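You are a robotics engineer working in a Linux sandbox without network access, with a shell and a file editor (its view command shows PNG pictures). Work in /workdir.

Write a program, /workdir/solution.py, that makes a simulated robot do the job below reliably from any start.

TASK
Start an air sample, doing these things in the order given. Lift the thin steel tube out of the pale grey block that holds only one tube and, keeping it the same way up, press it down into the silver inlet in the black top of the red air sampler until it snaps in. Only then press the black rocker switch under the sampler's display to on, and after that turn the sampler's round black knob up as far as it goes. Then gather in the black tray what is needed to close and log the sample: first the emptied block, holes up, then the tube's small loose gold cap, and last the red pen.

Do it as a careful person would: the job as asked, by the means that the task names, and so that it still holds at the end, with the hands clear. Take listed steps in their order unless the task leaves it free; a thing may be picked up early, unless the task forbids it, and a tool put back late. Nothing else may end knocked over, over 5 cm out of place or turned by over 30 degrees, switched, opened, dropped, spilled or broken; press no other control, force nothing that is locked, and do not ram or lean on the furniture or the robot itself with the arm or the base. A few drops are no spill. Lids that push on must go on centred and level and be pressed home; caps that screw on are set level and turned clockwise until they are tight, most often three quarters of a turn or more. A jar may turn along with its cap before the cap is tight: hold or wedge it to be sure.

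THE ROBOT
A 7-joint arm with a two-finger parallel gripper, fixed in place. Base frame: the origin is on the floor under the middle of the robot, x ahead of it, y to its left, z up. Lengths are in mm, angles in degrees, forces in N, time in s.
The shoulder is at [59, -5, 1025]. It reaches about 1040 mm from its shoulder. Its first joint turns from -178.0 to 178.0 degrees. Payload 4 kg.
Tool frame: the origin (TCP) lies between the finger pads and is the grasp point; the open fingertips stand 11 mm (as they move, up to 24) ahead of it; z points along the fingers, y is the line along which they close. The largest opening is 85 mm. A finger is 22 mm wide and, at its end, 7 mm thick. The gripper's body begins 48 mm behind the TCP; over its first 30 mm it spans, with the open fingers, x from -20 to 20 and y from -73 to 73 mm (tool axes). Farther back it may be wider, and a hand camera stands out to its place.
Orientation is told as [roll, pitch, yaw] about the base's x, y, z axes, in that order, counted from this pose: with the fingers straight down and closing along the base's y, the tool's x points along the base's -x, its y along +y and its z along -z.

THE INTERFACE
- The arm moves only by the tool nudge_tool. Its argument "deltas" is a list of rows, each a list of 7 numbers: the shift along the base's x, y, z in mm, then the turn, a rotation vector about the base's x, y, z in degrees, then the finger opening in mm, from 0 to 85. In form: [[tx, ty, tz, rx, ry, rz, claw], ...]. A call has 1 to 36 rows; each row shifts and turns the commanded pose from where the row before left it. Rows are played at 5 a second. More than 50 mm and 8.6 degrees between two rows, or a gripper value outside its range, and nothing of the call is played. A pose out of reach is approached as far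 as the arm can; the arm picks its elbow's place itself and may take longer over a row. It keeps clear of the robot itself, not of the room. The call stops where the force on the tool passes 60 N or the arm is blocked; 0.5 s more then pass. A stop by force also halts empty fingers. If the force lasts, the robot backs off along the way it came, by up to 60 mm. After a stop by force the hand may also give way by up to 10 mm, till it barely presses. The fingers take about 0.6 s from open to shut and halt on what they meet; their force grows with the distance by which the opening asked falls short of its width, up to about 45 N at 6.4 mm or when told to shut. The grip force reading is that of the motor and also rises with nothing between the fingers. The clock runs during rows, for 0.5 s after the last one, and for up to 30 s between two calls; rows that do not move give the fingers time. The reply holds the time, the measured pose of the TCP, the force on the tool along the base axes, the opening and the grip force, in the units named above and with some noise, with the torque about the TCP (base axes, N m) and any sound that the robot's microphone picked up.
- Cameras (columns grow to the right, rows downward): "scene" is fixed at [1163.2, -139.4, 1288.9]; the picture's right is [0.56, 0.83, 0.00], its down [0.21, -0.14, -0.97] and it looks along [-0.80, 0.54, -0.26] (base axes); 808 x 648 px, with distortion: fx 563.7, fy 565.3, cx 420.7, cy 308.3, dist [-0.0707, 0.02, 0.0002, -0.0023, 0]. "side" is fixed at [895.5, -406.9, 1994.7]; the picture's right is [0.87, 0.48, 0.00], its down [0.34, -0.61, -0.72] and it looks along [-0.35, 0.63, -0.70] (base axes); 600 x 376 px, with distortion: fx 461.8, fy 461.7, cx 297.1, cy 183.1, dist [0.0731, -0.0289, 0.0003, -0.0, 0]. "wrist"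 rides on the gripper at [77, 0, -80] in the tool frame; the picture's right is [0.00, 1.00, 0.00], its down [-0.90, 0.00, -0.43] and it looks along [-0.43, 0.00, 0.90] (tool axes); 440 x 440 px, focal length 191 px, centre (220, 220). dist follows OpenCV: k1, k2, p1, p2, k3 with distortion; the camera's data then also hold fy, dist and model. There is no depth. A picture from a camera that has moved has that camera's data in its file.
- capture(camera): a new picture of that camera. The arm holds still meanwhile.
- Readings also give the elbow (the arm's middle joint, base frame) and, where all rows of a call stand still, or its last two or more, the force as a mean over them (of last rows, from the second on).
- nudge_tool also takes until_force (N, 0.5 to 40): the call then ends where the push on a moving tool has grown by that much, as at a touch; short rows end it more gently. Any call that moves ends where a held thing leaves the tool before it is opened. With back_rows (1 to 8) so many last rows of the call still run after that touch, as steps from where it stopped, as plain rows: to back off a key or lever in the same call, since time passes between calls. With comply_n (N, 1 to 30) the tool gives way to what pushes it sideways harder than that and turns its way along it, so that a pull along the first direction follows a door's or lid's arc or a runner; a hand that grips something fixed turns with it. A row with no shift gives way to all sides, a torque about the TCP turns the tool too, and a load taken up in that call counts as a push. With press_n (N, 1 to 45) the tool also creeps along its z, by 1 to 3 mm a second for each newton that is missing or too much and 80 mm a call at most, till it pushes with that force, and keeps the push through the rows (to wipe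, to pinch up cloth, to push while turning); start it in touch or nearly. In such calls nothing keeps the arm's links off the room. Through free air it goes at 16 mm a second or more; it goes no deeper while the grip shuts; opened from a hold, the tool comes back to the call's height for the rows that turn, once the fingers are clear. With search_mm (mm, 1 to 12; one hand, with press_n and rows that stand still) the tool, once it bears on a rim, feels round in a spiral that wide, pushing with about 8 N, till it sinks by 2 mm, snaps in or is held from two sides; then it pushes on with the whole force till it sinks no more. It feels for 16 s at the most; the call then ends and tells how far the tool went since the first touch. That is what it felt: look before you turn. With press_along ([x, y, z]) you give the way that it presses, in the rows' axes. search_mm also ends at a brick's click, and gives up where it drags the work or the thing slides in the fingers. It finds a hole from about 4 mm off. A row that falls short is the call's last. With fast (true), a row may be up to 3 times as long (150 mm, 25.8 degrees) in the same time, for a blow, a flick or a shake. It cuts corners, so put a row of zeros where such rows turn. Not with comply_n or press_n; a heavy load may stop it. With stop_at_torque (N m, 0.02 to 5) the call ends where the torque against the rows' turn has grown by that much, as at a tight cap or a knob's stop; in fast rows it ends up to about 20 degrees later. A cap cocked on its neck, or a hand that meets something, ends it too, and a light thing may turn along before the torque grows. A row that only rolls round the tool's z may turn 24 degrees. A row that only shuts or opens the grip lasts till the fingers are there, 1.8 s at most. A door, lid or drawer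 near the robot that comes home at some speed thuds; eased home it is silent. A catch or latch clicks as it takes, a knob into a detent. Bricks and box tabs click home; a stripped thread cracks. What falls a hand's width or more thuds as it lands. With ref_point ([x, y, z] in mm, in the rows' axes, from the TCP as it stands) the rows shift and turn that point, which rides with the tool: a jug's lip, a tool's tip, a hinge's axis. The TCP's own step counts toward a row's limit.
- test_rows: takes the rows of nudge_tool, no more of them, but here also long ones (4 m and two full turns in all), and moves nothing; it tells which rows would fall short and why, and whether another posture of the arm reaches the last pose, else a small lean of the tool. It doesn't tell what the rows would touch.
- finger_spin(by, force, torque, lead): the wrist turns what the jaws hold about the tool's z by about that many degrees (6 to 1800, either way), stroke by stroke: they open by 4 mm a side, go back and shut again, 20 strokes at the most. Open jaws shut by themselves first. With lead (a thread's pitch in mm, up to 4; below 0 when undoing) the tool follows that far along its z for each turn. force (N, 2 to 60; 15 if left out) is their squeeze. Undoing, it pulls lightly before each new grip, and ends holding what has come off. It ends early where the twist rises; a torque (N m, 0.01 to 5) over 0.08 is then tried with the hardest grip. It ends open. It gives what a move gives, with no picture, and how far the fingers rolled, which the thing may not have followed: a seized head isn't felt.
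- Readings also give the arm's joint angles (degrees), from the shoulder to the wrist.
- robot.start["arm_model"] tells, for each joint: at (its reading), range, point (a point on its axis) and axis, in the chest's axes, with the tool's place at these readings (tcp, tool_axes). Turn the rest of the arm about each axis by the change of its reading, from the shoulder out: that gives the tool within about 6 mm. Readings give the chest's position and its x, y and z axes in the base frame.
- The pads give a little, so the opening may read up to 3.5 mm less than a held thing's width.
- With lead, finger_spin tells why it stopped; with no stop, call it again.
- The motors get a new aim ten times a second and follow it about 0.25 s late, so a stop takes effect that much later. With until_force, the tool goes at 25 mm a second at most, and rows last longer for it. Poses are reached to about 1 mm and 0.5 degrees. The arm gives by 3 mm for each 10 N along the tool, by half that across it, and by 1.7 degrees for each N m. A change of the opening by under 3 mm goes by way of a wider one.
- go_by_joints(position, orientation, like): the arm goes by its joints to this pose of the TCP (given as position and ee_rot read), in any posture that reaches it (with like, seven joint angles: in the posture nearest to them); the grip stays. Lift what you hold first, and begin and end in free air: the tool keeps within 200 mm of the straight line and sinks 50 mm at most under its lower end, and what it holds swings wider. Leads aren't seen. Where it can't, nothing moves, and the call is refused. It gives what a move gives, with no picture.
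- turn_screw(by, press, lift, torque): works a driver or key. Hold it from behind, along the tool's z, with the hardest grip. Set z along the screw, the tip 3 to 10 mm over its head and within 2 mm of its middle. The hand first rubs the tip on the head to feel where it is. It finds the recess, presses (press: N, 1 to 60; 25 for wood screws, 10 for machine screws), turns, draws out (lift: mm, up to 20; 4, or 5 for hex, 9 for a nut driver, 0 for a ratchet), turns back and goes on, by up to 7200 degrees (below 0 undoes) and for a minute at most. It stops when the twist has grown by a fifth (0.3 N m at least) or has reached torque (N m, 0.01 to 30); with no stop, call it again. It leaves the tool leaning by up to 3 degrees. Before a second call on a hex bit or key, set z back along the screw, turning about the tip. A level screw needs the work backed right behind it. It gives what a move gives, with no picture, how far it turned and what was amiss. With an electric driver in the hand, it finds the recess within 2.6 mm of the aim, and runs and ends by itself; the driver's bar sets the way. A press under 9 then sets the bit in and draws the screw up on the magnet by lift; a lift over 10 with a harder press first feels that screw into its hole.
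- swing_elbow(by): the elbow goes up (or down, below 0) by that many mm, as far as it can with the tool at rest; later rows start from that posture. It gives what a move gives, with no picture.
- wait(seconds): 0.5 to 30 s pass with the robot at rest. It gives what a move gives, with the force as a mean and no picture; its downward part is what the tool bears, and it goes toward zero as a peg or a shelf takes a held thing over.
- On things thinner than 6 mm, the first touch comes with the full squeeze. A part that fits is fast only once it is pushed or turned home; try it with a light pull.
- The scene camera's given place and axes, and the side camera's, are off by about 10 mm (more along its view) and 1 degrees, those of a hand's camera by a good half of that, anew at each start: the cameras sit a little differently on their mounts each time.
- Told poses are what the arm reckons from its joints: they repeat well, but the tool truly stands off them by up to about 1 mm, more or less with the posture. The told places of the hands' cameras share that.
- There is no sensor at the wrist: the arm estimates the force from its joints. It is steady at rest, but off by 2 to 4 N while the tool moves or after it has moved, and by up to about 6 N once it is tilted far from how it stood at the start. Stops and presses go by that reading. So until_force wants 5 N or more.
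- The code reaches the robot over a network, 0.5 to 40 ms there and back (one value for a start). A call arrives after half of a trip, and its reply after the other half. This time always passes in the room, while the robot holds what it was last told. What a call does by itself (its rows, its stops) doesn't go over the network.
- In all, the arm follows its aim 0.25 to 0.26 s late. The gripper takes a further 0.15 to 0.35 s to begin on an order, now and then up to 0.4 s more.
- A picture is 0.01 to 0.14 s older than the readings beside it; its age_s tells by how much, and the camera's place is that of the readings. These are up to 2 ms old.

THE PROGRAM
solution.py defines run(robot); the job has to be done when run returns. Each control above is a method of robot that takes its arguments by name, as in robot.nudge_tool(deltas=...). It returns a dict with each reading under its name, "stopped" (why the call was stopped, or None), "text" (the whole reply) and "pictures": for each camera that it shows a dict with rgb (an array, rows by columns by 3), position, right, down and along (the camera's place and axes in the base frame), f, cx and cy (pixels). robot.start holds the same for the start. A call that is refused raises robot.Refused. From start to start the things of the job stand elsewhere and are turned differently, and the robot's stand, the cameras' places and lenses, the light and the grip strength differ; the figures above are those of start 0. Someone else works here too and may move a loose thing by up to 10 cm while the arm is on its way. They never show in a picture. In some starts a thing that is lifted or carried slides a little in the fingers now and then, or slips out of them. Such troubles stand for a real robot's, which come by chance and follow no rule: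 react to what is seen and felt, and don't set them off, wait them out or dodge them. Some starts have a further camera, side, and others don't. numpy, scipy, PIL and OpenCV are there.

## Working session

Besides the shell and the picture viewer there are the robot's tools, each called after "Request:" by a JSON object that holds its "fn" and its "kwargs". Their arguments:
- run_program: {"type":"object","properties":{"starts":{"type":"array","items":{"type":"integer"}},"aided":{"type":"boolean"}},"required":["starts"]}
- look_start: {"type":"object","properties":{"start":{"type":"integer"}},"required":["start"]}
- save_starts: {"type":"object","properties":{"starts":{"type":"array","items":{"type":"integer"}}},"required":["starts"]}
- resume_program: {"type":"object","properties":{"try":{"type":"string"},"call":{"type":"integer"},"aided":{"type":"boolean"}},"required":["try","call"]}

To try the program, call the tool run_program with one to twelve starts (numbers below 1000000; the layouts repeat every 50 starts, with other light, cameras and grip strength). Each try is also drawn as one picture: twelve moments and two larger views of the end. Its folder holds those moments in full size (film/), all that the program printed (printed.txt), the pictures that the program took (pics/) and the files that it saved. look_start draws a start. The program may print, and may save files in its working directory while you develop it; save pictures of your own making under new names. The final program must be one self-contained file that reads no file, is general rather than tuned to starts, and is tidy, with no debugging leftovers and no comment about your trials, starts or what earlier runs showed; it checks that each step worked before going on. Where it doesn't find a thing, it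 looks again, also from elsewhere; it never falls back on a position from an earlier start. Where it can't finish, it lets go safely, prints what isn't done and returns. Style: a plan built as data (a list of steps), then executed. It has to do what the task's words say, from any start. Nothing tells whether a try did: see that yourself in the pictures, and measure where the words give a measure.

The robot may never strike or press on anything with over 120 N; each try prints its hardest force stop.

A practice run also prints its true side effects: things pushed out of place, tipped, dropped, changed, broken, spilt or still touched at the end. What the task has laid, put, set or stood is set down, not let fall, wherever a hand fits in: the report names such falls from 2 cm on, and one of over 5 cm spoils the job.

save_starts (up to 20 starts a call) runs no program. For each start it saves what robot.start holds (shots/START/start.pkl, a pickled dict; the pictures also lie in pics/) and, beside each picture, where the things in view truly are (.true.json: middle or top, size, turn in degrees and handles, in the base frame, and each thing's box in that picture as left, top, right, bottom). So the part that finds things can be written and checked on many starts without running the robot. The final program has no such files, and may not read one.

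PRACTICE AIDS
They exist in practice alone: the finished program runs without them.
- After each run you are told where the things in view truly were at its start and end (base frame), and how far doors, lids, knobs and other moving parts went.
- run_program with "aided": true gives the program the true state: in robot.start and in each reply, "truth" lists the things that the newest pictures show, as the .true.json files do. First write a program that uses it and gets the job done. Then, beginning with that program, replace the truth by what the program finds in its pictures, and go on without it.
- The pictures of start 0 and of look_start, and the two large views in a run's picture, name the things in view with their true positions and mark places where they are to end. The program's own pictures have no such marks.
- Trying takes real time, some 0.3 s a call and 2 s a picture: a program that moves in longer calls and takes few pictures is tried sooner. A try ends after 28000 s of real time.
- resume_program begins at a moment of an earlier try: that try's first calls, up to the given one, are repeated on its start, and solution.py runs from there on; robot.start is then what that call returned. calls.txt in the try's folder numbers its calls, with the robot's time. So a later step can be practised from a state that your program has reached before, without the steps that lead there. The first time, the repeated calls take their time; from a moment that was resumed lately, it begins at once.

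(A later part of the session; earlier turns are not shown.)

Request:
{"fn": "run_program", "kwargs": {"starts": [1,3,4,8,10,12,18,22,25,32,34,38], "aided": true}}

```text
start 1: the program ran to its end; ended at 36 s after 31 calls; force stops 0; side effects: sampler knob was not taken as far as it goes; picture: runs/007_start1/film.png
truly, at the start (base frame, mm): air sampler middle [523.0, 645.0, 1025.0], turned -161.0 degrees; sampler switch middle [541.0, 748.0, 1026.0], turned to -11.0 degrees (shut -11.0, open 11.0); flow knob middle [455.0, 721.0, 1026.0], turned to -0.0 degrees (shut 0.0, open 180.0); tube block middle [175.0, 687.0, 867.0], turned 21.0 degrees; black tray top [544.0, 247.0, 854.0], turned -45.0 degrees; tube cap middle [297.0, 481.0, 858.0], turned -45.0 degrees; pen middle [416.0, 482.0, 857.0], turned 121.0 degrees; black tray middle [544.0, 247.0, 877.0], turned -45.0 degrees
truly, at the end (base frame, mm): air sampler middle [523.0, 645.0, 1025.0], turned -161.0 degrees; sampler switch middle [541.0, 748.0, 1026.0], turned to -11.0 degrees (shut -11.0, open 11.0); flow knob middle [455.0, 721.0, 1026.0], turned to -0.0 degrees (shut 0.0, open 180.0); tube block middle [175.0, 687.0, 867.0], turned 21.0 degrees; black tray top [544.0, 247.0, 854.0], turned -45.0 degrees; tube cap middle [297.0, 481.0, 858.0], turned -45.0 degrees; pen middle [416.0, 482.0, 857.0], turned 121.0 degrees; black tray middle [544.0, 247.0, 877.0], turned -45.0 degrees; petri dish middle [658.0, 389.0, 859.0], turned -45.0 degrees
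truly, parts that move: sampler switch turns from -11 (shut) to 11 (open) degrees: -11 at the start, -11 to -11 on the way, -11 at the end; flow knob turns from 0 (shut) to 180 (open) degrees: -0 at the start, -0 to -0 on the way, -0 at the end
[ -4.4 -17.4   0.6  85.7   0.1  79.7  -0.1] 8.6
[ -4.4 -17.7   0.4  86.1   0.5  79.4  -0.2]
[ 10.9 -17.8 -12.2  85.4 -10.   80.5  10.1]
[ 62.9 -17.4  -3.8  85.5  -2.6  79.9   3.2]
[55.6 -1.2  1.9 98.4 -4.4 13.1  4.4]
[ 39.9  13.7  -7.5  85.2 -28.2  13.1  31.8]
[ 82.9  20.    3.8 120.4  11.1 -10.4 -11.3]
 28.5 p [156.7, 573.6, 978.9] F [0.4, 1.3, -0.6] T [0.02, -0.05, 0.24] w 85.1 0.0 
     ['mean force: [0.46, 1.21, -0.77]']
[ 52.6  11.  -12.6 117.9   5.8  26.1  -5.2]
 30.9 p [260.6, 407.4, 962.7] F [-1.0, 2.0, -0.8] T [-0.37, -0.11, 0.12] w 85.1 0.1 
     ['mean force: [-0.89, 1.99, -0.7]']
[ 46.5  15.9  -8.6 106.6   4.9  32.9  -4.4]
 32.8 p [362.4, 408.5, 981.1] F [0.3, 1.8, 0.8] T [-0.3, -0.04, -0.02] w 85.1 0.0 
     ['mean force: [0.18, 1.71, 0.82]']
[ 28.8   1.4   2.1 111.2  -0.4  42.4   0.5]
 36.0 p [444.4, 196.7, 1044.3] F [0.6, 1.0, 1.4] T [-0.14, 0.16, 0.19] w 85.1 0.0 
     ['mean force: [0.7, 0.97, 1.5]']

start 3: the program ran to its end; ended at 38 s after 31 calls; force stops 0; side effects: sampler knob was not taken as far as it goes; picture: runs/007_start3/film.png
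truly, at the start (base frame, mm): air sampler middle [407.0, 582.0, 1025.0], turned 155.0 degrees; sampler switch middle [491.0, 644.0, 1026.0], turned to -11.0 degrees (shut -11.0, open 11.0); flow knob middle [411.0, 684.0, 1026.0], turned to -0.0 degrees (shut 0.0, open 180.0); tube block middle [28.0, 695.0, 867.0], turned 118.0 degrees; black tray top [460.0, 226.0, 854.0], turned 140.0 degrees; tube cap middle [226.0, 481.0, 858.0], turned -45.0 degrees; pen middle [300.0, 450.0, 857.0], turned -42.0 degrees; black tray middle [460.0, 226.0, 877.0], turned 140.0 degrees
truly, at the end (base frame, mm): air sampler middle [407.0, 582.0, 1025.0], turned 155.0 degrees; sampler switch middle [491.0, 644.0, 1026.0], turned to -11.0 degrees (shut -11.0, open 11.0); flow knob middle [411.0, 684.0, 1026.0], turned to -0.0 degrees (shut 0.0, open 180.0); tube block middle [28.0, 695.0, 867.0], turned 118.0 degrees; black tray top [460.0, 226.0, 854.0], turned 140.0 degrees; tube cap middle [226.0, 481.0, 858.0], turned -45.0 degrees; pen middle [300.0, 450.0, 857.0], turned -42.0 degrees; black tray middle [460.0, 226.0, 877.0], turned 140.0 degrees; petri dish middle [587.0, 389.0, 859.0], turned -45.0 degrees
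truly, parts that move: sampler switch turns from -11 (shut) to 11 (open) degrees: -11 at the start, -11 to -11 on the way, -11 at the end; flow knob turns from 0 (shut) to 180 (open) degrees: -0 at the start, -0 to -0 on the way, -0 at the end
[ -5.3 -17.4   0.1  85.7  -0.1  79.7   0.2] 10.9
[ -5.3 -17.5  -0.1  85.7  -0.1  79.7   0.1]
[ 10.1 -17.9 -12.7  85.2 -10.1  80.9  10.7]
[ 33.2 -19.2 -17.1  85.8 -15.1  81.6  15.4]
[ 20.  -19.6 -23.4 110.7 -50.9  24.5  46.7]
[ 23.7  -1.6 -22.9 102.2 -51.4  15.3  54.1]
[ 96.8  20.    5.8 120.9  11.7 -11.3 -12.4]
 30.6 p [33.5, 580.2, 978.4] F [-0.6, 0.4, -2.5] T [0.39, -0.24, -0.2] w 85.3 0.0 
     ['mean force: [-0.46, 0.53, -2.13]']
[ 60.8   7.5 -10.7 121.6   2.6  26.2  -1.9]
 33.4 p [199.4, 402.9, 963.7] F [-0.6, 0.8, -2.1] T [0.07, -0.24, -0.17] w 85.3 0.2 
     ['mean force: [-0.48, 0.61, -2.08]']
[ 55.5   5.   -7.  120.6   2.   29.9  -1.8]
 35.1 p [257.3, 370.4, 980.0] F [0.8, 1.1, -0.7] T [-0.15, -0.05, -0.13] w 85.3 0.1 
     ['mean force: [0.73, 1.11, -0.66]']
[ 42.7 -11.2  10.9 122.2   4.4  43.5  -4.7]
 37.6 p [362.9, 170.9, 1044.9] F [0.7, 0.3, 0.7] T [-0.01, 0.06, -0.17] w 85.3 0.0 
     ['mean force: [0.58, 0.73, 0.4]']

start 4: the program ran to its end; ended at 38 s after 31 calls; force stops 0; side effects: sampler knob was not taken as far as it goes; picture: runs/007_start4/film.png
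truly, at the start (base frame, mm): air sampler middle [457.0, 482.0, 1025.0], turned 157.0 degrees; sampler switch middle [539.0, 545.0, 1026.0], turned to -11.0 degrees (shut -11.0, open 11.0); flow knob middle [458.0, 584.0, 1026.0], turned to -0.0 degrees (shut 0.0, open 180.0); tube block middle [218.0, 598.0, 867.0], turned -60.0 degrees; black tray top [569.0, 127.0, 854.0], turned -140.0 degrees; tube cap middle [262.0, 445.0, 858.0], turned -45.0 degrees; pen middle [284.0, 351.0, 857.0], turned 65.0 degrees; black tray middle [569.0, 127.0, 877.0], turned -140.0 degrees
truly, at the end (base frame, mm): air sampler middle [457.0, 482.0, 1025.0], turned 157.0 degrees; sampler switch middle [539.0, 545.0, 1026.0], turned to -11.0 degrees (shut -11.0, open 11.0); flow knob middle [458.0, 584.0, 1026.0], turned to -0.0 degrees (shut 0.0, open 180.0); tube block middle [218.0, 598.0, 867.0], turned -60.0 degrees; black tray top [569.0, 127.0, 854.0], turned -140.0 degrees; tube cap middle [262.0, 445.0, 858.0], turned -45.0 degrees; pen middle [284.0, 351.0, 857.0], turned 65.0 degrees; black tray middle [569.0, 127.0, 877.0], turned -140.0 degrees; petri dish middle [622.0, 354.0, 859.0], turned -45.0 degrees; safety drawer middle [628.0, 140.0, 719.0], slid to 0.0 (shut 0.0, open 360.0)
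truly, parts that move: sampler switch turns from -11 (shut) to 11 (open) degrees: -11 at the start, -11 to -11 on the way, -11 at the end; flow knob turns from 0 (shut) to 180 (open) degrees: -0 at the start, -0 to -0 on the way, -0 at the end; record drawer slides from 0 (shut) to 360 (open) mm: 0 at the start, 0 to 0 on the way, 0 at the end; sample drawer slides from 0 (shut) to 360 (open) mm: 0 at the start, 0 to 0 on the way, 0 at the end; safety drawer slides from 0 (shut) to 360 (open) mm: 0 at the start, 0 to 0 on the way, 0 at the end
[ -3.6 -17.6   1.   86.    0.5  79.4  -0.5] 10.6
[ -3.6 -17.3   0.9  85.5   0.6  80.   -0.4]
[ 11.7 -17.9 -11.9  85.4  -9.6  80.5  10.1]
[ 65.9 -17.3  -2.1  85.5  -1.6  80.    1.6]
[ 53.9 -25.6   1.9 115.6   5.5  19.8  -5. ]
[ 81.  -13.2  34.9 110.2  -4.3  11.1  12.5]
[ 68.3  12.5  -7.7 133.1  -5.6 -15.4   6.3]
 29.0 p [189.1, 487.0, 978.0] F [-2.0, -0.2, 1.6] T [0.1, 0.21, -0.38] w 85.2 0.0 
     ['mean force: [-1.95, -0.12, 1.55]']
[ 71.8   4.4   6.9 125.   -1.5  25.7   1.7]
 31.2 p [227.8, 370.4, 963.9] F [-0.5, -0.6, 0.0] T [0.16, 0.09, -0.1] w 85.2 0.0 
     ['mean force: [-0.41, -0.42, -0.12]']
[ 71.3  -9.1  12.5 133.9   4.3  30.1  -4. ]
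 33.1 p [235.2, 274.8, 980.3] F [-0.7, -0.1, 0.6] T [0.14, -0.1, -0.18] w 85.2 0.0 
     ['mean force: [-0.77, 0.06, 0.35]']
[ 48.9  -2.4  34.  114.3   2.5  42.8  -2.2]
 37.5 p [461.1, 99.9, 1045.5] F [0.3, -0.2, -0.1] T [0.19, 0.05, -0.12] w 85.2 0.1 
     ['mean force: [0.49, -0.69, 0.28]']

start 8: the program ran to its end; ended at 37 s after 31 calls; force stops 0; side effects: sampler knob was not taken as far as it goes; picture: runs/007_start8/film.png
truly, at the start (base frame, mm): air sampler middle [383.0, 676.0, 1025.0], turned 27.0 degrees; sampler switch middle [380.0, 571.0, 1026.0], turned to -11.0 degrees (shut -11.0, open 11.0); flow knob middle [462.0, 610.0, 1026.0], turned to -0.0 degrees (shut 0.0, open 180.0); tube block middle [59.0, 800.0, 867.0], turned 97.0 degrees; black tray top [490.0, 269.0, 854.0], turned 158.0 degrees; tube cap middle [226.0, 552.0, 858.0], turned -45.0 degrees; pen middle [228.0, 482.0, 857.0], turned -45.0 degrees; black tray middle [490.0, 269.0, 877.0], turned 158.0 degrees
truly, at the end (base frame, mm): air sampler middle [383.0, 676.0, 1025.0], turned 27.0 degrees; sampler switch middle [380.0, 571.0, 1026.0], turned to -11.0 degrees (shut -11.0, open 11.0); flow knob middle [462.0, 610.0, 1026.0], turned to -0.0 degrees (shut 0.0, open 180.0); tube block middle [59.0, 800.0, 867.0], turned 97.0 degrees; black tray top [490.0, 269.0, 854.0], turned 158.0 degrees; tube cap middle [226.0, 552.0, 858.0], turned -45.0 degrees; pen middle [228.0, 482.0, 857.0], turned -45.0 degrees; black tray middle [490.0, 269.0, 877.0], turned 158.0 degrees; petri dish middle [587.0, 460.0, 859.0], turned -45.0 degrees
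truly, parts that move: sampler switch turns from -11 (shut) to 11 (open) degrees: -11 at the start, -11 to -11 on the way, -11 at the end; flow knob turns from 0 (shut) to 180 (open) degrees: -0 at the start, -0 to -0 on the way, -0 at the end
[ -3.6 -17.5   0.9  85.8   0.5  79.7  -0.3] 8.8
[ -3.6 -17.4   1.1  85.6   0.5  79.8  -0.2]
[ 11.4 -18.1 -12.2  85.6  -9.4  80.4   9.4]
[ 47.1 -17.8 -11.6  85.4  -9.5  80.6   9.9]
[ 47.5  -7.3 -14.  103.7 -15.3  13.9  14.5]
[ 48.2   7.8  -7.8  92.7 -37.6  12.4  40.6]
[ 8.970e+01  3.050e+01  1.000e-01  1.011e+02  2.980e+01 -1.400e+00
 -2.930e+01]
 29.3 p [59.0, 684.0, 978.2] F [-0.2, 1.1, -0.3] T [-0.18, -0.01, 0.2] w 85.2 0.1 
     ['mean force: [-0.62, 0.76, 0.27]']
[ 54.8  16.9 -22.8 111.   15.3  28.7 -13.6]
 32.1 p [202.5, 473.9, 962.8] F [0.1, 0.2, 0.7] T [-0.01, -0.01, 0.18] w 85.2 0.1 
     ['mean force: [-0.2, 0.41, 0.91]']
[ 46.8   6.  -26.  120.3   6.9  29.7  -6.6]
 34.0 p [198.0, 396.4, 979.8] F [2.2, 1.4, 0.9] T [-0.39, 0.35, 0.38] w 85.2 0.0 
     ['mean force: [2.01, 1.57, 0.79]']
[ 24.4  -3.5  -6.7 115.6  -1.1  42.7   1.3]
 36.8 p [396.3, 209.3, 1046.0] F [1.0, 0.9, 0.5] T [-0.22, 0.02, 0.14] w 85.2 0.1 
     ['mean force: [1.01, 0.59, 0.47]']

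start 10: the program ran to its end; ended at 36 s after 31 calls; force stops 0; side effects: sampler knob was not taken as far as it goes; picture: runs/007_start10/film.png
truly, at the start (base frame, mm): air sampler middle [336.0, 626.0, 1025.0], turned 110.0 degrees; sampler switch middle [438.0, 610.0, 1026.0], turned to -11.0 degrees (shut -11.0, open 11.0); flow knob middle [411.0, 696.0, 1026.0], turned to -0.0 degrees (shut 0.0, open 180.0); tube block middle [69.0, 769.0, 867.0], turned 15.0 degrees; black tray top [475.0, 202.0, 854.0], turned -144.0 degrees; tube cap middle [226.0, 481.0, 858.0], turned -45.0 degrees; pen middle [410.0, 376.0, 857.0], turned -162.0 degrees; black tray middle [475.0, 202.0, 877.0], turned -144.0 degrees
truly, at the end (base frame, mm): air sampler middle [336.0, 626.0, 1025.0], turned 110.0 degrees; sampler switch middle [438.0, 610.0, 1026.0], turned to -11.0 degrees (shut -11.0, open 11.0); flow knob middle [411.0, 696.0, 1026.0], turned to -0.0 degrees (shut 0.0, open 180.0); tube block middle [69.0, 769.0, 867.0], turned 15.0 degrees; black tray top [475.0, 202.0, 854.0], turned -144.0 degrees; tube cap middle [226.0, 481.0, 858.0], turned -45.0 degrees; pen middle [410.0, 376.0, 857.0], turned -162.0 degrees; black tray middle [475.0, 202.0, 877.0], turned -144.0 degrees; petri dish middle [587.0, 389.0, 859.0], turned -45.0 degrees
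truly, parts that move: sampler switch turns from -11 (shut) to 11 (open) degrees: -11 at the start, -11 to -11 on the way, -11 at the end; flow knob turns from 0 (shut) to 180 (open) degrees: -0 at the start, -0 to -0 on the way, -0 at the end
[ -4.3 -17.6   0.6  86.    0.3  79.4   0. ] 8.9
[ -4.2 -17.4   1.   85.5  -0.1  80.    0.2]
[ 10.8 -17.9 -12.7  85.4  -9.4  80.6   9.7]
[ 47.  -17.7 -11.4  85.3  -9.8  80.7  10.2]
[ 34.1 -17.8 -20.4 110.1 -42.5  21.   38.9]
[ 40.4  -0.9 -13.7 101.9 -51.5  14.7  54.5]
[ 91.3  27.2   3.3 107.4  21.4  -5.  -22.1]
 27.9 p [68.6, 653.7, 979.0] F [-2.6, 1.7, -2.0] T [-0.12, -0.48, -0.44] w 85.2 0.0 
     ['mean force: [-2.43, 1.53, -1.89]']
[ 56.9   8.  -15.8 121.6   6.5  26.   -6.3]
 30.9 p [198.4, 403.1, 962.4] F [-1.7, 0.0, -1.4] T [0.11, -0.4, -0.19] w 85.2 0.1 
     ['mean force: [-1.75, 0.03, -1.35]']
[ 40.8   5.2  -6.2 120.5   0.9  29.2  -0.5]
 33.5 p [348.8, 309.6, 980.6] F [-1.8, -0.2, -1.7] T [0.23, -0.45, -0.08] w 85.2 0.0 
     ['mean force: [-1.76, -0.11, -1.6]']
[ 29.7 -10.2   3.1 121.1   1.3  44.1  -1.1]
 35.9 p [374.8, 154.0, 1046.2] F [-1.1, 0.9, -2.1] T [-0.17, -0.38, -0.15] w 85.2 0.0 
     ['mean force: [-1.23, 0.89, -2.14]']

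start 12: the program ran to its end; ended at 40 s after 31 calls; force stops 0; side effects: sampler knob was not taken as far as it goes; picture: runs/007_start12/film.png
truly, at the start (base frame, mm): air sampler middle [478.0, 572.0, 1025.0], turned 19.0 degrees; sampler switch middle [460.0, 470.0, 1026.0], turned to -11.0 degrees (shut -11.0, open 11.0); flow knob middle [546.0, 496.0, 1026.0], turned to -0.0 degrees (shut 0.0, open 180.0); tube block middle [99.0, 607.0, 867.0], turned -104.0 degrees; black tray top [571.0, 141.0, 854.0], turned -58.0 degrees; tube cap middle [262.0, 445.0, 858.0], turned -45.0 degrees; pen middle [339.0, 334.0, 857.0], turned -172.0 degrees; black tray middle [571.0, 141.0, 877.0], turned -58.0 degrees
truly, at the end (base frame, mm): air sampler middle [478.0, 572.0, 1025.0], turned 19.0 degrees; sampler switch middle [460.0, 470.0, 1026.0], turned to -11.0 degrees (shut -11.0, open 11.0); flow knob middle [546.0, 496.0, 1026.0], turned to -0.0 degrees (shut 0.0, open 180.0); tube block middle [99.0, 607.0, 867.0], turned -104.0 degrees; black tray top [571.0, 141.0, 854.0], turned -58.0 degrees; tube cap middle [262.0, 445.0, 858.0], turned -45.0 degrees; pen middle [339.0, 334.0, 857.0], turned -172.0 degrees; black tray middle [571.0, 141.0, 877.0], turned -58.0 degrees; petri dish middle [622.0, 354.0, 859.0], turned -45.0 degrees
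truly, parts that move: sampler switch turns from -11 (shut) to 11 (open) degrees: -11 at the start, -11 to -11 on the way, -11 at the end; flow knob turns from 0 (shut) to 180 (open) degrees: -0 at the start, -0 to -0 on the way, -0 at the end
[ -3.3 -17.6   1.1  86.    0.7  79.4  -0.4] 10.7
[ -3.3 -17.4   1.4  85.7   0.3  79.9  -0.3]
[ 10.4 -17.9 -12.8  85.2  -9.7  80.7  10.3]
[ 68.5 -17.6  -0.7  85.9  -0.6  79.6   0.6]
[ 57.9 -13.3   3.4 108.5   2.9  14.7  -2.3]
[ 87.4   1.4  46.4  99.7 -52.2  15.8  54.7]
[ 89.2  11.    3.2 135.    1.5 -15.9  -1.8]
 33.1 p [90.7, 492.6, 978.0] F [-1.7, 0.2, -3.3] T [0.62, 0.12, -0.21] w 85.3 0.0 
     ['mean force: [-1.67, -0.01, -3.31]']
[ 66.    4.5   1.  125.2  -0.9  25.2   1.6]
 35.4 p [228.3, 369.9, 963.2] F [-2.5, 0.2, -0.2] T [-0.19, -0.07, 0.17] w 85.3 0.0 
     ['mean force: [-2.53, 0.03, -0.33]']
[ 58.1  -5.9   7.1 131.4   2.8  29.4  -2.8]
 37.2 p [281.1, 265.2, 980.4] F [-2.2, 1.1, -0.4] T [0.0, -0.14, -0.12] w 85.3 0.1 
     ['mean force: [-2.23, 1.21, -0.69]']
[ 40.2  -1.1  24.9 113.3   0.5  43.   -0.3]
 39.9 p [462.7, 110.5, 1045.2] F [-1.5, 1.1, -0.6] T [-0.07, -0.08, 0.24] w 85.3 0.0 
     ['mean force: [-1.61, 1.09, -0.37]']

start 18: the program ran to its end; ended at 36 s after 31 calls; force stops 0; side effects: sampler knob was not taken as far as it goes; picture: runs/007_start18/film.png
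truly, at the start (base frame, mm): air sampler middle [357.0, 556.0, 1025.0], turned -140.0 degrees; sampler switch middle [337.0, 658.0, 1026.0], turned to -11.0 degrees (shut -11.0, open 11.0); flow knob middle [266.0, 603.0, 1026.0], turned to -0.0 degrees (shut 0.0, open 180.0); tube block middle [6.0, 559.0, 867.0], turned -58.0 degrees; black tray top [573.0, 40.0, 854.0], turned 106.0 degrees; tube cap middle [226.0, 410.0, 858.0], turned -45.0 degrees; pen middle [319.0, 207.0, 857.0], turned 16.0 degrees; black tray middle [573.0, 40.0, 877.0], turned 106.0 degrees
truly, at the end (base frame, mm): air sampler middle [357.0, 556.0, 1025.0], turned -140.0 degrees; sampler switch middle [337.0, 658.0, 1026.0], turned to -11.0 degrees (shut -11.0, open 11.0); flow knob middle [266.0, 603.0, 1026.0], turned to -0.0 degrees (shut 0.0, open 180.0); tube block middle [6.0, 559.0, 867.0], turned -58.0 degrees; black tray top [573.0, 40.0, 854.0], turned 106.0 degrees; tube cap middle [226.0, 410.0, 858.0], turned -45.0 degrees; pen middle [319.0, 207.0, 857.0], turned 16.0 degrees; black tray middle [573.0, 40.0, 877.0], turned 106.0 degrees; safety drawer middle [592.0, 104.0, 719.0], slid to 0.0 (shut 0.0, open 360.0); petri dish middle [587.0, 318.0, 859.0], turned -45.0 degrees
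truly, parts that move: sampler switch turns from -11 (shut) to 11 (open) degrees: -11 at the start, -11 to -11 on the way, -11 at the end; flow knob turns from 0 (shut) to 180 (open) degrees: -0 at the start, -0 to -0 on the way, -0 at the end; record drawer slides from 0 (shut) to 360 (open) mm: 0 at the start, 0 to 0 on the way, 0 at the end; sample drawer slides from 0 (shut) to 360 (open) mm: 0 at the start, 0 to 0 on the way, 0 at the end; safety drawer slides from 0 (shut) to 360 (open) mm: 0 at the start, 0 to 0 on the way, 0 at the end
[ -3.4 -17.4   1.   85.8   0.7  79.7  -0.4] 8.9
[ -3.3 -17.6   1.3  85.7   0.3  79.8  -0.4]
[ 11.8 -18.  -11.9  85.5  -9.4  80.4   9.8]
[ 66.4 -17.2  -1.6  85.4  -1.5  80.2   1.6]
[ 61.8 -24.5   0.3 115.1  -0.9  19.1   1.3]
[ 89.7 -11.8  33.4 109.6 -11.7  11.   19.1]
[124.5   5.8  32.8 142.9  16.1 -18.6 -15.5]
 28.4 p [17.3, 444.8, 978.3] F [-1.7, 0.3, 2.3] T [-0.21, 0.2, -0.16] w 85.1 0.1 
     ['mean force: [-1.71, 0.22, 2.38]']
[113.1  -3.9  44.  132.7   6.6  25.2  -6. ]
 31.0 p [195.0, 333.1, 963.3] F [-2.2, -0.5, 0.9] T [-0.18, 0.07, -0.03] w 85.1 0.1 
     ['mean force: [-2.26, -0.5, 0.92]']
[ 83.7 -28.3  24.2 142.5  29.8  43.1 -39.6]
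 33.4 p [248.1, 150.7, 980.4] F [-0.2, 0.1, 2.1] T [0.05, 0.23, -0.13] w 85.1 0.0 
     ['mean force: [-0.18, 0.34, 2.14]']
[ 86.2 -14.9  68.2 116.4  26.3  46.7 -25.7]
 36.1 p [461.6, 31.0, 1046.0] F [0.0, -0.6, 0.6] T [0.22, 0.26, 0.0] w 85.1 0.0 
     ['mean force: [-0.03, -0.44, 0.65]']

start 22: the program ran to its end; ended at 37 s after 31 calls; force stops 0; side effects: sampler knob was not taken as far as it goes; picture: runs/007_start22/film.png
truly, at the start (base frame, mm): air sampler middle [410.0, 641.0, 1025.0], turned 39.0 degrees; sampler switch middle [428.0, 538.0, 1026.0], turned to -11.0 degrees (shut -11.0, open 11.0); flow knob middle [500.0, 593.0, 1026.0], turned to -0.0 degrees (shut 0.0, open 180.0); tube block middle [113.0, 682.0, 867.0], turned 92.0 degrees; black tray top [614.0, 132.0, 854.0], turned 140.0 degrees; tube cap middle [262.0, 516.0, 858.0], turned -45.0 degrees; pen middle [303.0, 375.0, 857.0], turned -109.0 degrees; black tray middle [614.0, 132.0, 877.0], turned 140.0 degrees
truly, at the end (base frame, mm): air sampler middle [410.0, 641.0, 1025.0], turned 39.0 degrees; sampler switch middle [428.0, 538.0, 1026.0], turned to -11.0 degrees (shut -11.0, open 11.0); flow knob middle [500.0, 593.0, 1026.0], turned to -0.0 degrees (shut 0.0, open 180.0); tube block middle [113.0, 682.0, 867.0], turned 92.0 degrees; black tray top [614.0, 132.0, 854.0], turned 140.0 degrees; tube cap middle [262.0, 516.0, 858.0], turned -45.0 degrees; pen middle [303.0, 375.0, 857.0], turned -109.0 degrees; black tray middle [614.0, 132.0, 877.0], turned 140.0 degrees; petri dish middle [622.0, 424.0, 859.0], turned -45.0 degrees
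truly, parts that move: sampler switch turns from -11 (shut) to 11 (open) degrees: -11 at the start, -11 to -11 on the way, -11 at the end; flow knob turns from 0 (shut) to 180 (open) degrees: -0 at the start, -0 to -0 on the way, -0 at the end
[ -5.2 -17.5   0.3  85.7  -0.2  79.8   0.5] 8.2
[ -5.2 -17.3   0.   85.7  -0.1  79.8   0.3]
[ 10.1 -18.  -12.8  85.5 -10.   80.5  10.4]
[ 54.6 -17.5  -7.8  85.4  -6.4  80.3   6.4]
[ 52.5 -10.   -6.8 106.3 -10.3  13.7   9.7]
[ 60.5   4.8  10.3  96.1 -50.3  14.2  52.5]
[ 88.1  18.8   3.9 122.5  10.2 -11.4 -10.4]
 28.8 p [104.4, 567.5, 978.3] F [-0.2, -0.4, -0.8] T [0.14, 0.12, 0.07] w 85.3 0.0 
     ['mean force: [-0.44, -0.34, -0.7]']
[ 59.2  13.  -11.  114.8   5.8  27.5  -5. ]
 31.1 p [231.6, 438.4, 963.2] F [-0.6, 0.1, -0.5] T [0.07, -0.01, -0.03] w 85.3 0.0 
     ['mean force: [-0.68, -0.13, -0.34]']
[ 4.970e+01 -3.800e+00 -7.100e+00  1.295e+02 -3.000e-01  2.940e+01
 -1.000e-01]
 33.2 p [253.3, 299.5, 980.8] F [0.1, -0.1, -1.8] T [0.13, 0.03, 0.05] w 85.3 0.1 
     ['mean force: [-1.09, -0.18, -1.16]']
[ 27.3   4.6  15.6 107.6  -3.1  43.    3.6]
 37.0 p [505.6, 106.2, 1045.6] F [-1.2, -0.3, -1.5] T [0.13, -0.13, 0.08] w 85.3 0.1 
     ['mean force: [-0.75, -0.37, -1.15]']

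start 25: the program ran to its end; ended at 38 s after 31 calls; force stops 0; side effects: sampler knob was not taken as far as it goes; picture: runs/007_start25/film.png
truly, at the start (base frame, mm): air sampler middle [656.0, 150.0, 1025.0], turned 93.0 degrees; sampler switch middle [749.0, 105.0, 1026.0], turned to -11.0 degrees (shut -11.0, open 11.0); flow knob middle [748.0, 195.0, 1026.0], turned to -0.0 degrees (shut 0.0, open 180.0); tube block middle [436.0, 444.0, 867.0], turned 18.0 degrees; black tray top [425.0, -228.0, 854.0], turned -58.0 degrees; tube cap middle [450.0, 180.0, 858.0], turned -90.0 degrees; pen middle [444.0, 58.0, 857.0], turned -119.0 degrees; black tray middle [425.0, -228.0, 877.0], turned -58.0 degrees; petri dish middle [640.0, -140.0, 859.0], turned -90.0 degrees; ink pad middle [820.0, -80.0, 860.0], turned -90.0 degrees; lab balance tare button middle [761.0, -380.0, 913.0], slid to -0.0 (shut 0.0, open 2.0)
truly, at the end (base frame, mm): air sampler middle [656.0, 150.0, 1025.0], turned 93.0 degrees; sampler switch middle [749.0, 105.0, 1026.0], turned to -11.0 degrees (shut -11.0, open 11.0); flow knob middle [748.0, 195.0, 1026.0], turned to -0.0 degrees (shut 0.0, open 180.0); tube block middle [436.0, 444.0, 867.0], turned 18.0 degrees; black tray top [425.0, -228.0, 854.0], turned -58.0 degrees; tube cap middle [450.0, 180.0, 858.0], turned -90.0 degrees; pen middle [444.0, 58.0, 857.0], turned -119.0 degrees; black tray middle [425.0, -228.0, 877.0], turned -58.0 degrees; petri dish middle [640.0, -140.0, 859.0], turned -90.0 degrees
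truly, parts that move: sampler switch turns from -11 (shut) to 11 (open) degrees: -11 at the start, -11 to -11 on the way, -11 at the end; flow knob turns from 0 (shut) to 180 (open) degrees: -0 at the start, -0 to -0 on the way, -0 at the end; lab balance tare button slides from 0 (shut) to 2 (open) mm: -0 at the start, -0 to -0 on the way, -0 at the end
[ -3.6 -17.4   0.9  85.7   0.5  79.8  -0.5] 10.6
[ -3.6 -17.4   0.9  85.7   0.5  79.8  -0.5]
[ 11.7 -18.  -11.9  85.5  -9.5  80.4  10. ]
[ 37.  -18.6 -16.4  85.6 -14.   81.2  14.3]
[ 10.8 -26.8  -1.  115.6  -6.5  21.4   6.4]
[ 35.4 -13.4  27.6 111.  -15.5  12.   22.9]
[ 81.    8.4  35.9 139.7  22.3 -17.8 -22.3]
 30.3 p [361.9, 356.0, 978.9] F [2.7, 0.0, 1.6] T [-0.08, 0.37, 0.23] w 85.1 0.1 
     ['mean force: [2.72, -0.03, 1.39]']
[ 2.600e+01 -3.500e+00  1.600e+00  1.333e+02 -1.000e-01  2.500e+01
  4.000e-01]
 33.9 p [376.1, 145.3, 963.3] F [-0.5, 1.5, 3.5] T [-0.31, 0.12, -0.1] w 85.1 0.1 
     ['mean force: [-0.31, 1.47, 3.44]']
[ 16.9 -13.4   6.6 136.9   4.3  31.4  -4.4]
 35.7 p [354.7, 45.3, 980.6] F [-0.8, 0.3, 2.0] T [0.09, 0.0, 0.07] w 85.1 0.1 
     ['mean force: [-0.92, 0.53, 2.14]']
[ -2.  -17.   21.9 125.   12.9  46.7 -14.4]
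 38.1 p [329.7, -169.6, 1044.8] F [0.1, 1.0, 2.4] T [0.01, 0.09, -0.08] w 85.1 0.1 
     ['mean force: [0.0, 1.12, 2.66]']

start 32: the program ran to its end; ended at 38 s after 31 calls; force stops 0; side effects: sampler knob was not taken as far as it goes; picture: runs/007_start32/film.png
truly, at the start (base frame, mm): air sampler middle [709.0, 180.0, 1025.0], turned -166.0 degrees; sampler switch middle [736.0, 281.0, 1026.0], turned to -11.0 degrees (shut -11.0, open 11.0); flow knob middle [647.0, 262.0, 1026.0], turned to -0.0 degrees (shut 0.0, open 180.0); tube block middle [437.0, 446.0, 867.0], turned -24.0 degrees; black tray top [426.0, -132.0, 854.0], turned -11.0 degrees; tube cap middle [450.0, 180.0, 858.0], turned -90.0 degrees; pen middle [587.0, 30.0, 857.0], turned -9.0 degrees; black tray middle [426.0, -132.0, 877.0], turned -11.0 degrees; petri dish middle [640.0, -140.0, 859.0], turned -90.0 degrees
truly, at the end (base frame, mm): air sampler middle [709.0, 180.0, 1025.0], turned -166.0 degrees; sampler switch middle [736.0, 281.0, 1026.0], turned to -11.0 degrees (shut -11.0, open 11.0); flow knob middle [647.0, 262.0, 1026.0], turned to -0.0 degrees (shut 0.0, open 180.0); tube block middle [437.0, 446.0, 867.0], turned -24.0 degrees; black tray top [426.0, -132.0, 854.0], turned -11.0 degrees; tube cap middle [450.0, 180.0, 858.0], turned -90.0 degrees; pen middle [587.0, 30.0, 857.0], turned -9.0 degrees; black tray middle [426.0, -132.0, 877.0], turned -11.0 degrees; petri dish middle [640.0, -140.0, 859.0], turned -90.0 degrees; safety drawer middle [493.0, -295.0, 719.0], slid to 0.0 (shut 0.0, open 360.0); record drawer middle [492.0, 145.0, 719.0], slid to 0.0 (shut 0.0, open 360.0)
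truly, parts that move: sampler switch turns from -11 (shut) to 11 (open) degrees: -11 at the start, -11 to -11 on the way, -11 at the end; flow knob turns from 0 (shut) to 180 (open) degrees: -0 at the start, -0 to -0 on the way, -0 at the end; record drawer slides from 0 (shut) to 360 (open) mm: 0 at the start, 0 to 0 on the way, 0 at the end; sample drawer slides from 0 (shut) to 360 (open) mm: 0 at the start, 0 to 0 on the way, 0 at the end; safety drawer slides from 0 (shut) to 360 (open) mm: 0 at the start, 0 to 0 on the way, 0 at the end
[ -5.4 -17.6   0.   85.9  -0.1  79.6   0.2] 8.6
[ -5.2 -17.5   0.3  85.8  -0.4  79.5   0.7]
[ 10.  -17.7 -12.9  85.  -10.   81.1  10.6]
[ 41.3 -18.4 -14.7  85.7 -11.7  80.5  11.7]
[ 13.8 -18.2  -0.8 111.3  -3.2  17.2   3.2]
[ 50.5  -5.3  43.5 104.5 -34.2  12.1  39.9]
[ 65.5   8.1  17.7 139.1   9.7 -17.1 -10.3]
 28.9 p [362.8, 358.1, 978.8] F [1.6, -1.8, 0.9] T [0.04, 0.38, 0.11] w 85.1 0.0 
     ['mean force: [1.71, -1.87, 0.73]']
[ 17.1  -3.1  -6.7 132.7  -2.1  25.7   2.9]
 32.4 p [376.0, 145.6, 963.3] F [0.7, 1.3, 0.6] T [-0.17, 0.25, -0.32] w 85.1 0.0 
     ['mean force: [0.67, 1.14, 0.42]']
[  6.7   6.5   4.2 119.   -1.8  29.2   1.9]
 34.8 p [496.4, 25.3, 980.4] F [1.0, -0.3, 1.5] T [0.15, 0.34, -0.02] w 85.1 0.1 
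     ['mean force: [0.94, -0.38, 1.54]']
[ -2.7 -22.2  10.3 128.2   9.   49.3 -11.4]
 37.5 p [321.3, -94.2, 1045.6] F [1.0, 0.6, 0.2] T [0.03, 0.27, -0.21] w 85.1 0.2 
     ['mean force: [0.95, 0.56, 0.24]']

start 34: the program ran to its end; ended at 40 s after 31 calls; force stops 0; side effects: sampler knob was not taken as far as it goes; picture: runs/007_start34/film.png
truly, at the start (base frame, mm): air sampler middle [774.0, 108.0, 1025.0], turned -78.0 degrees; sampler switch middle [674.0, 138.0, 1026.0], turned to -11.0 degrees (shut -11.0, open 11.0); flow knob middle [691.0, 49.0, 1026.0], turned to -0.0 degrees (shut 0.0, open 180.0); tube block middle [559.0, 480.0, 867.0], turned -91.0 degrees; black tray top [488.0, -140.0, 854.0], turned 173.0 degrees; tube cap middle [500.0, 180.0, 858.0], turned -90.0 degrees; pen middle [614.0, 129.0, 857.0], turned -101.0 degrees; black tray middle [488.0, -140.0, 877.0], turned 173.0 degrees; petri dish middle [690.0, -140.0, 859.0], turned -90.0 degrees
truly, at the end (base frame, mm): air sampler middle [774.0, 108.0, 1025.0], turned -78.0 degrees; sampler switch middle [674.0, 138.0, 1026.0], turned to -11.0 degrees (shut -11.0, open 11.0); flow knob middle [691.0, 49.0, 1026.0], turned to -0.0 degrees (shut 0.0, open 180.0); tube block middle [559.0, 480.0, 867.0], turned -91.0 degrees; black tray top [488.0, -140.0, 854.0], turned 173.0 degrees; tube cap middle [500.0, 180.0, 858.0], turned -90.0 degrees; pen middle [614.0, 129.0, 857.0], turned -101.0 degrees; black tray middle [488.0, -140.0, 877.0], turned 173.0 degrees; petri dish middle [690.0, -140.0, 859.0], turned -90.0 degrees; safety drawer middle [543.0, -295.0, 719.0], slid to 0.0 (shut 0.0, open 360.0); record drawer middle [542.0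, 145.0, 719.0], slid to 0.0 (shut 0.0, open 360.0)
truly, parts that move: sampler switch turns from -11 (shut) to 11 (open) degrees: -11 at the start, -11 to -11 on the way, -11 at the end; flow knob turns from 0 (shut) to 180 (open) degrees: -0 at the start, -0 to -0 on the way, -0 at the end; sample drawer slides from 0 (shut) to 360 (open) mm: 0 at the start, 0 to 0 on the way, 0 at the end; record drawer slides from 0 (shut) to 360 (open) mm: 0 at the start, 0 to 0 on the way, 0 at the end; safety drawer slides from 0 (shut) to 360 (open) mm: 0 at the start, 0 to 0 on the way, 0 at the end
[ -3.3 -17.4   1.2  85.6   0.5  79.9  -0.5] 10.5
[ -3.4 -17.7   0.9  86.    0.8  79.4  -0.6]
[ 12.  -17.7 -11.4  85.4  -9.7  80.5  10.4]
[ 41.3 -18.2 -14.8  85.3 -11.5  80.9  11.6]
[ 10.5 -11.4   1.9 107.   -0.3  14.4   1. ]
[ 26.9   3.5  30.9  98.  -54.3  15.3  55.8]
[ 46.8  19.5   3.6 121.2   5.7 -10.7  -6.3]
 31.6 p [474.9, 401.1, 978.5] F [2.4, 3.4, -0.2] T [-0.41, 0.22, -0.06] w 85.2 0.0 
     ['mean force: [2.63, 3.46, -0.16]']
[ 22.3   3.    0.6 127.2  -1.   24.6   1.5]
 34.9 p [424.8, 149.0, 962.3] F [1.1, -0.2, 1.0] T [-0.05, 0.13, 0.1] w 85.2 0.1 
     ['mean force: [1.2, -0.31, 1.06]']
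[ 20.2  11.7   8.5 112.5  -3.8  30.8   3.8]
 37.0 p [525.3, 108.2, 979.9] F [1.0, 0.4, 0.3] T [-0.23, 0.12, 0.02] w 85.2 0.0 
     ['mean force: [1.16, 0.49, 0.18]']
[  8.  -13.5  20.3 123.    9.8  45.  -10.7]
 39.6 p [382.2, -104.9, 1046.1] F [1.6, 1.6, -0.8] T [-0.22, 0.27, -0.13] w 85.2 0.0 
     ['mean force: [1.7, 1.33, -0.73]']

start 38: the program ran to its end; ended at 38 s after 31 calls; force stops 0; side effects: sampler knob was not taken as far as it goes; picture: runs/007_start38/film.png
truly, at the start (base frame, mm): air sampler middle [727.0, 164.0, 1025.0], turned 63.0 degrees; sampler switch middle [786.0, 78.0, 1026.0], turned to -11.0 degrees (shut -11.0, open 11.0); flow knob middle [829.0, 157.0, 1026.0], turned to -0.0 degrees (shut 0.0, open 180.0); tube block middle [465.0, 547.0, 867.0], turned 15.0 degrees; black tray top [448.0, -192.0, 854.0], turned -69.0 degrees; tube cap middle [450.0, 180.0, 858.0], turned -90.0 degrees; pen middle [409.0, 91.0, 857.0], turned 114.0 degrees; black tray middle [448.0, -192.0, 877.0], turned -69.0 degrees; petri dish middle [640.0, -140.0, 859.0], turned -90.0 degrees; ink pad middle [820.0, -80.0, 860.0], turned -90.0 degrees
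truly, at the end (base frame, mm): air sampler middle [727.0, 164.0, 1025.0], turned 63.0 degrees; sampler switch middle [786.0, 78.0, 1026.0], turned to -11.0 degrees (shut -11.0, open 11.0); flow knob middle [829.0, 157.0, 1026.0], turned to -0.0 degrees (shut 0.0, open 180.0); tube block middle [465.0, 547.0, 867.0], turned 15.0 degrees; black tray top [448.0, -192.0, 854.0], turned -69.0 degrees; tube cap middle [450.0, 180.0, 858.0], turned -90.0 degrees; pen middle [409.0, 91.0, 857.0], turned 114.0 degrees; black tray middle [448.0, -192.0, 877.0], turned -69.0 degrees; petri dish middle [640.0, -140.0, 859.0], turned -90.0 degrees
truly, parts that move: sampler switch turns from -11 (shut) to 11 (open) degrees: -11 at the start, -11 to -11 on the way, -11 at the end; flow knob turns from 0 (shut) to 180 (open) degrees: -0 at the start, -0 to -0 on the way, -0 at the end
[ -4.2 -17.4   0.6  85.7   0.4  79.8  -0.3] 10.5
[ -4.  -17.4   0.9  85.7   0.2  79.8   0.2]
[ 11.2 -18.2 -12.1  85.8  -9.9  80.   10.2]
[ 41.4 -18.2 -14.7  85.3 -11.5  81.1  11.9]
[ 1.310e+01 -1.610e+01  1.000e-01  1.101e+02 -2.900e+00  1.620e+01
  3.000e+00]
[ 51.9  -3.3  47.7 103.4 -42.4  12.3  47.3]
[ 50.3  18.6  -3.  123.1   0.  -11.7   1.2]
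 31.2 p [397.8, 453.8, 978.3] F [0.1, -2.0, 0.5] T [-0.07, 0.18, 0.25] w 85.1 0.0 
     ['mean force: [-0.01, -1.97, 0.33]']
[ 47.5  -4.2  21.6 133.6   4.3  25.6  -4.3]
 34.1 p [375.6, 146.2, 963.4] F [-0.2, 0.9, 0.7] T [-0.27, 0.08, 0.02] w 85.1 0.0 
     ['mean force: [-0.04, 0.72, 0.78]']
[ 38.3 -19.3  16.1 139.8  14.8  34.7 -17.8]
 36.0 p [321.3, 68.2, 980.3] F [0.2, -0.9, 1.0] T [-0.06, 0.18, 0.03] w 85.1 0.0 
     ['mean force: [0.3, -0.78, 1.08]']
[ 18.5 -19.6  31.2 125.4  20.9  48.1 -23.8]
 38.5 p [346.9, -142.6, 1045.4] F [0.1, 0.9, 1.3] T [-0.16, 0.1, -0.1] w 85.1 0.0 
     ['mean force: [0.51, 0.88, 1.36]']
```

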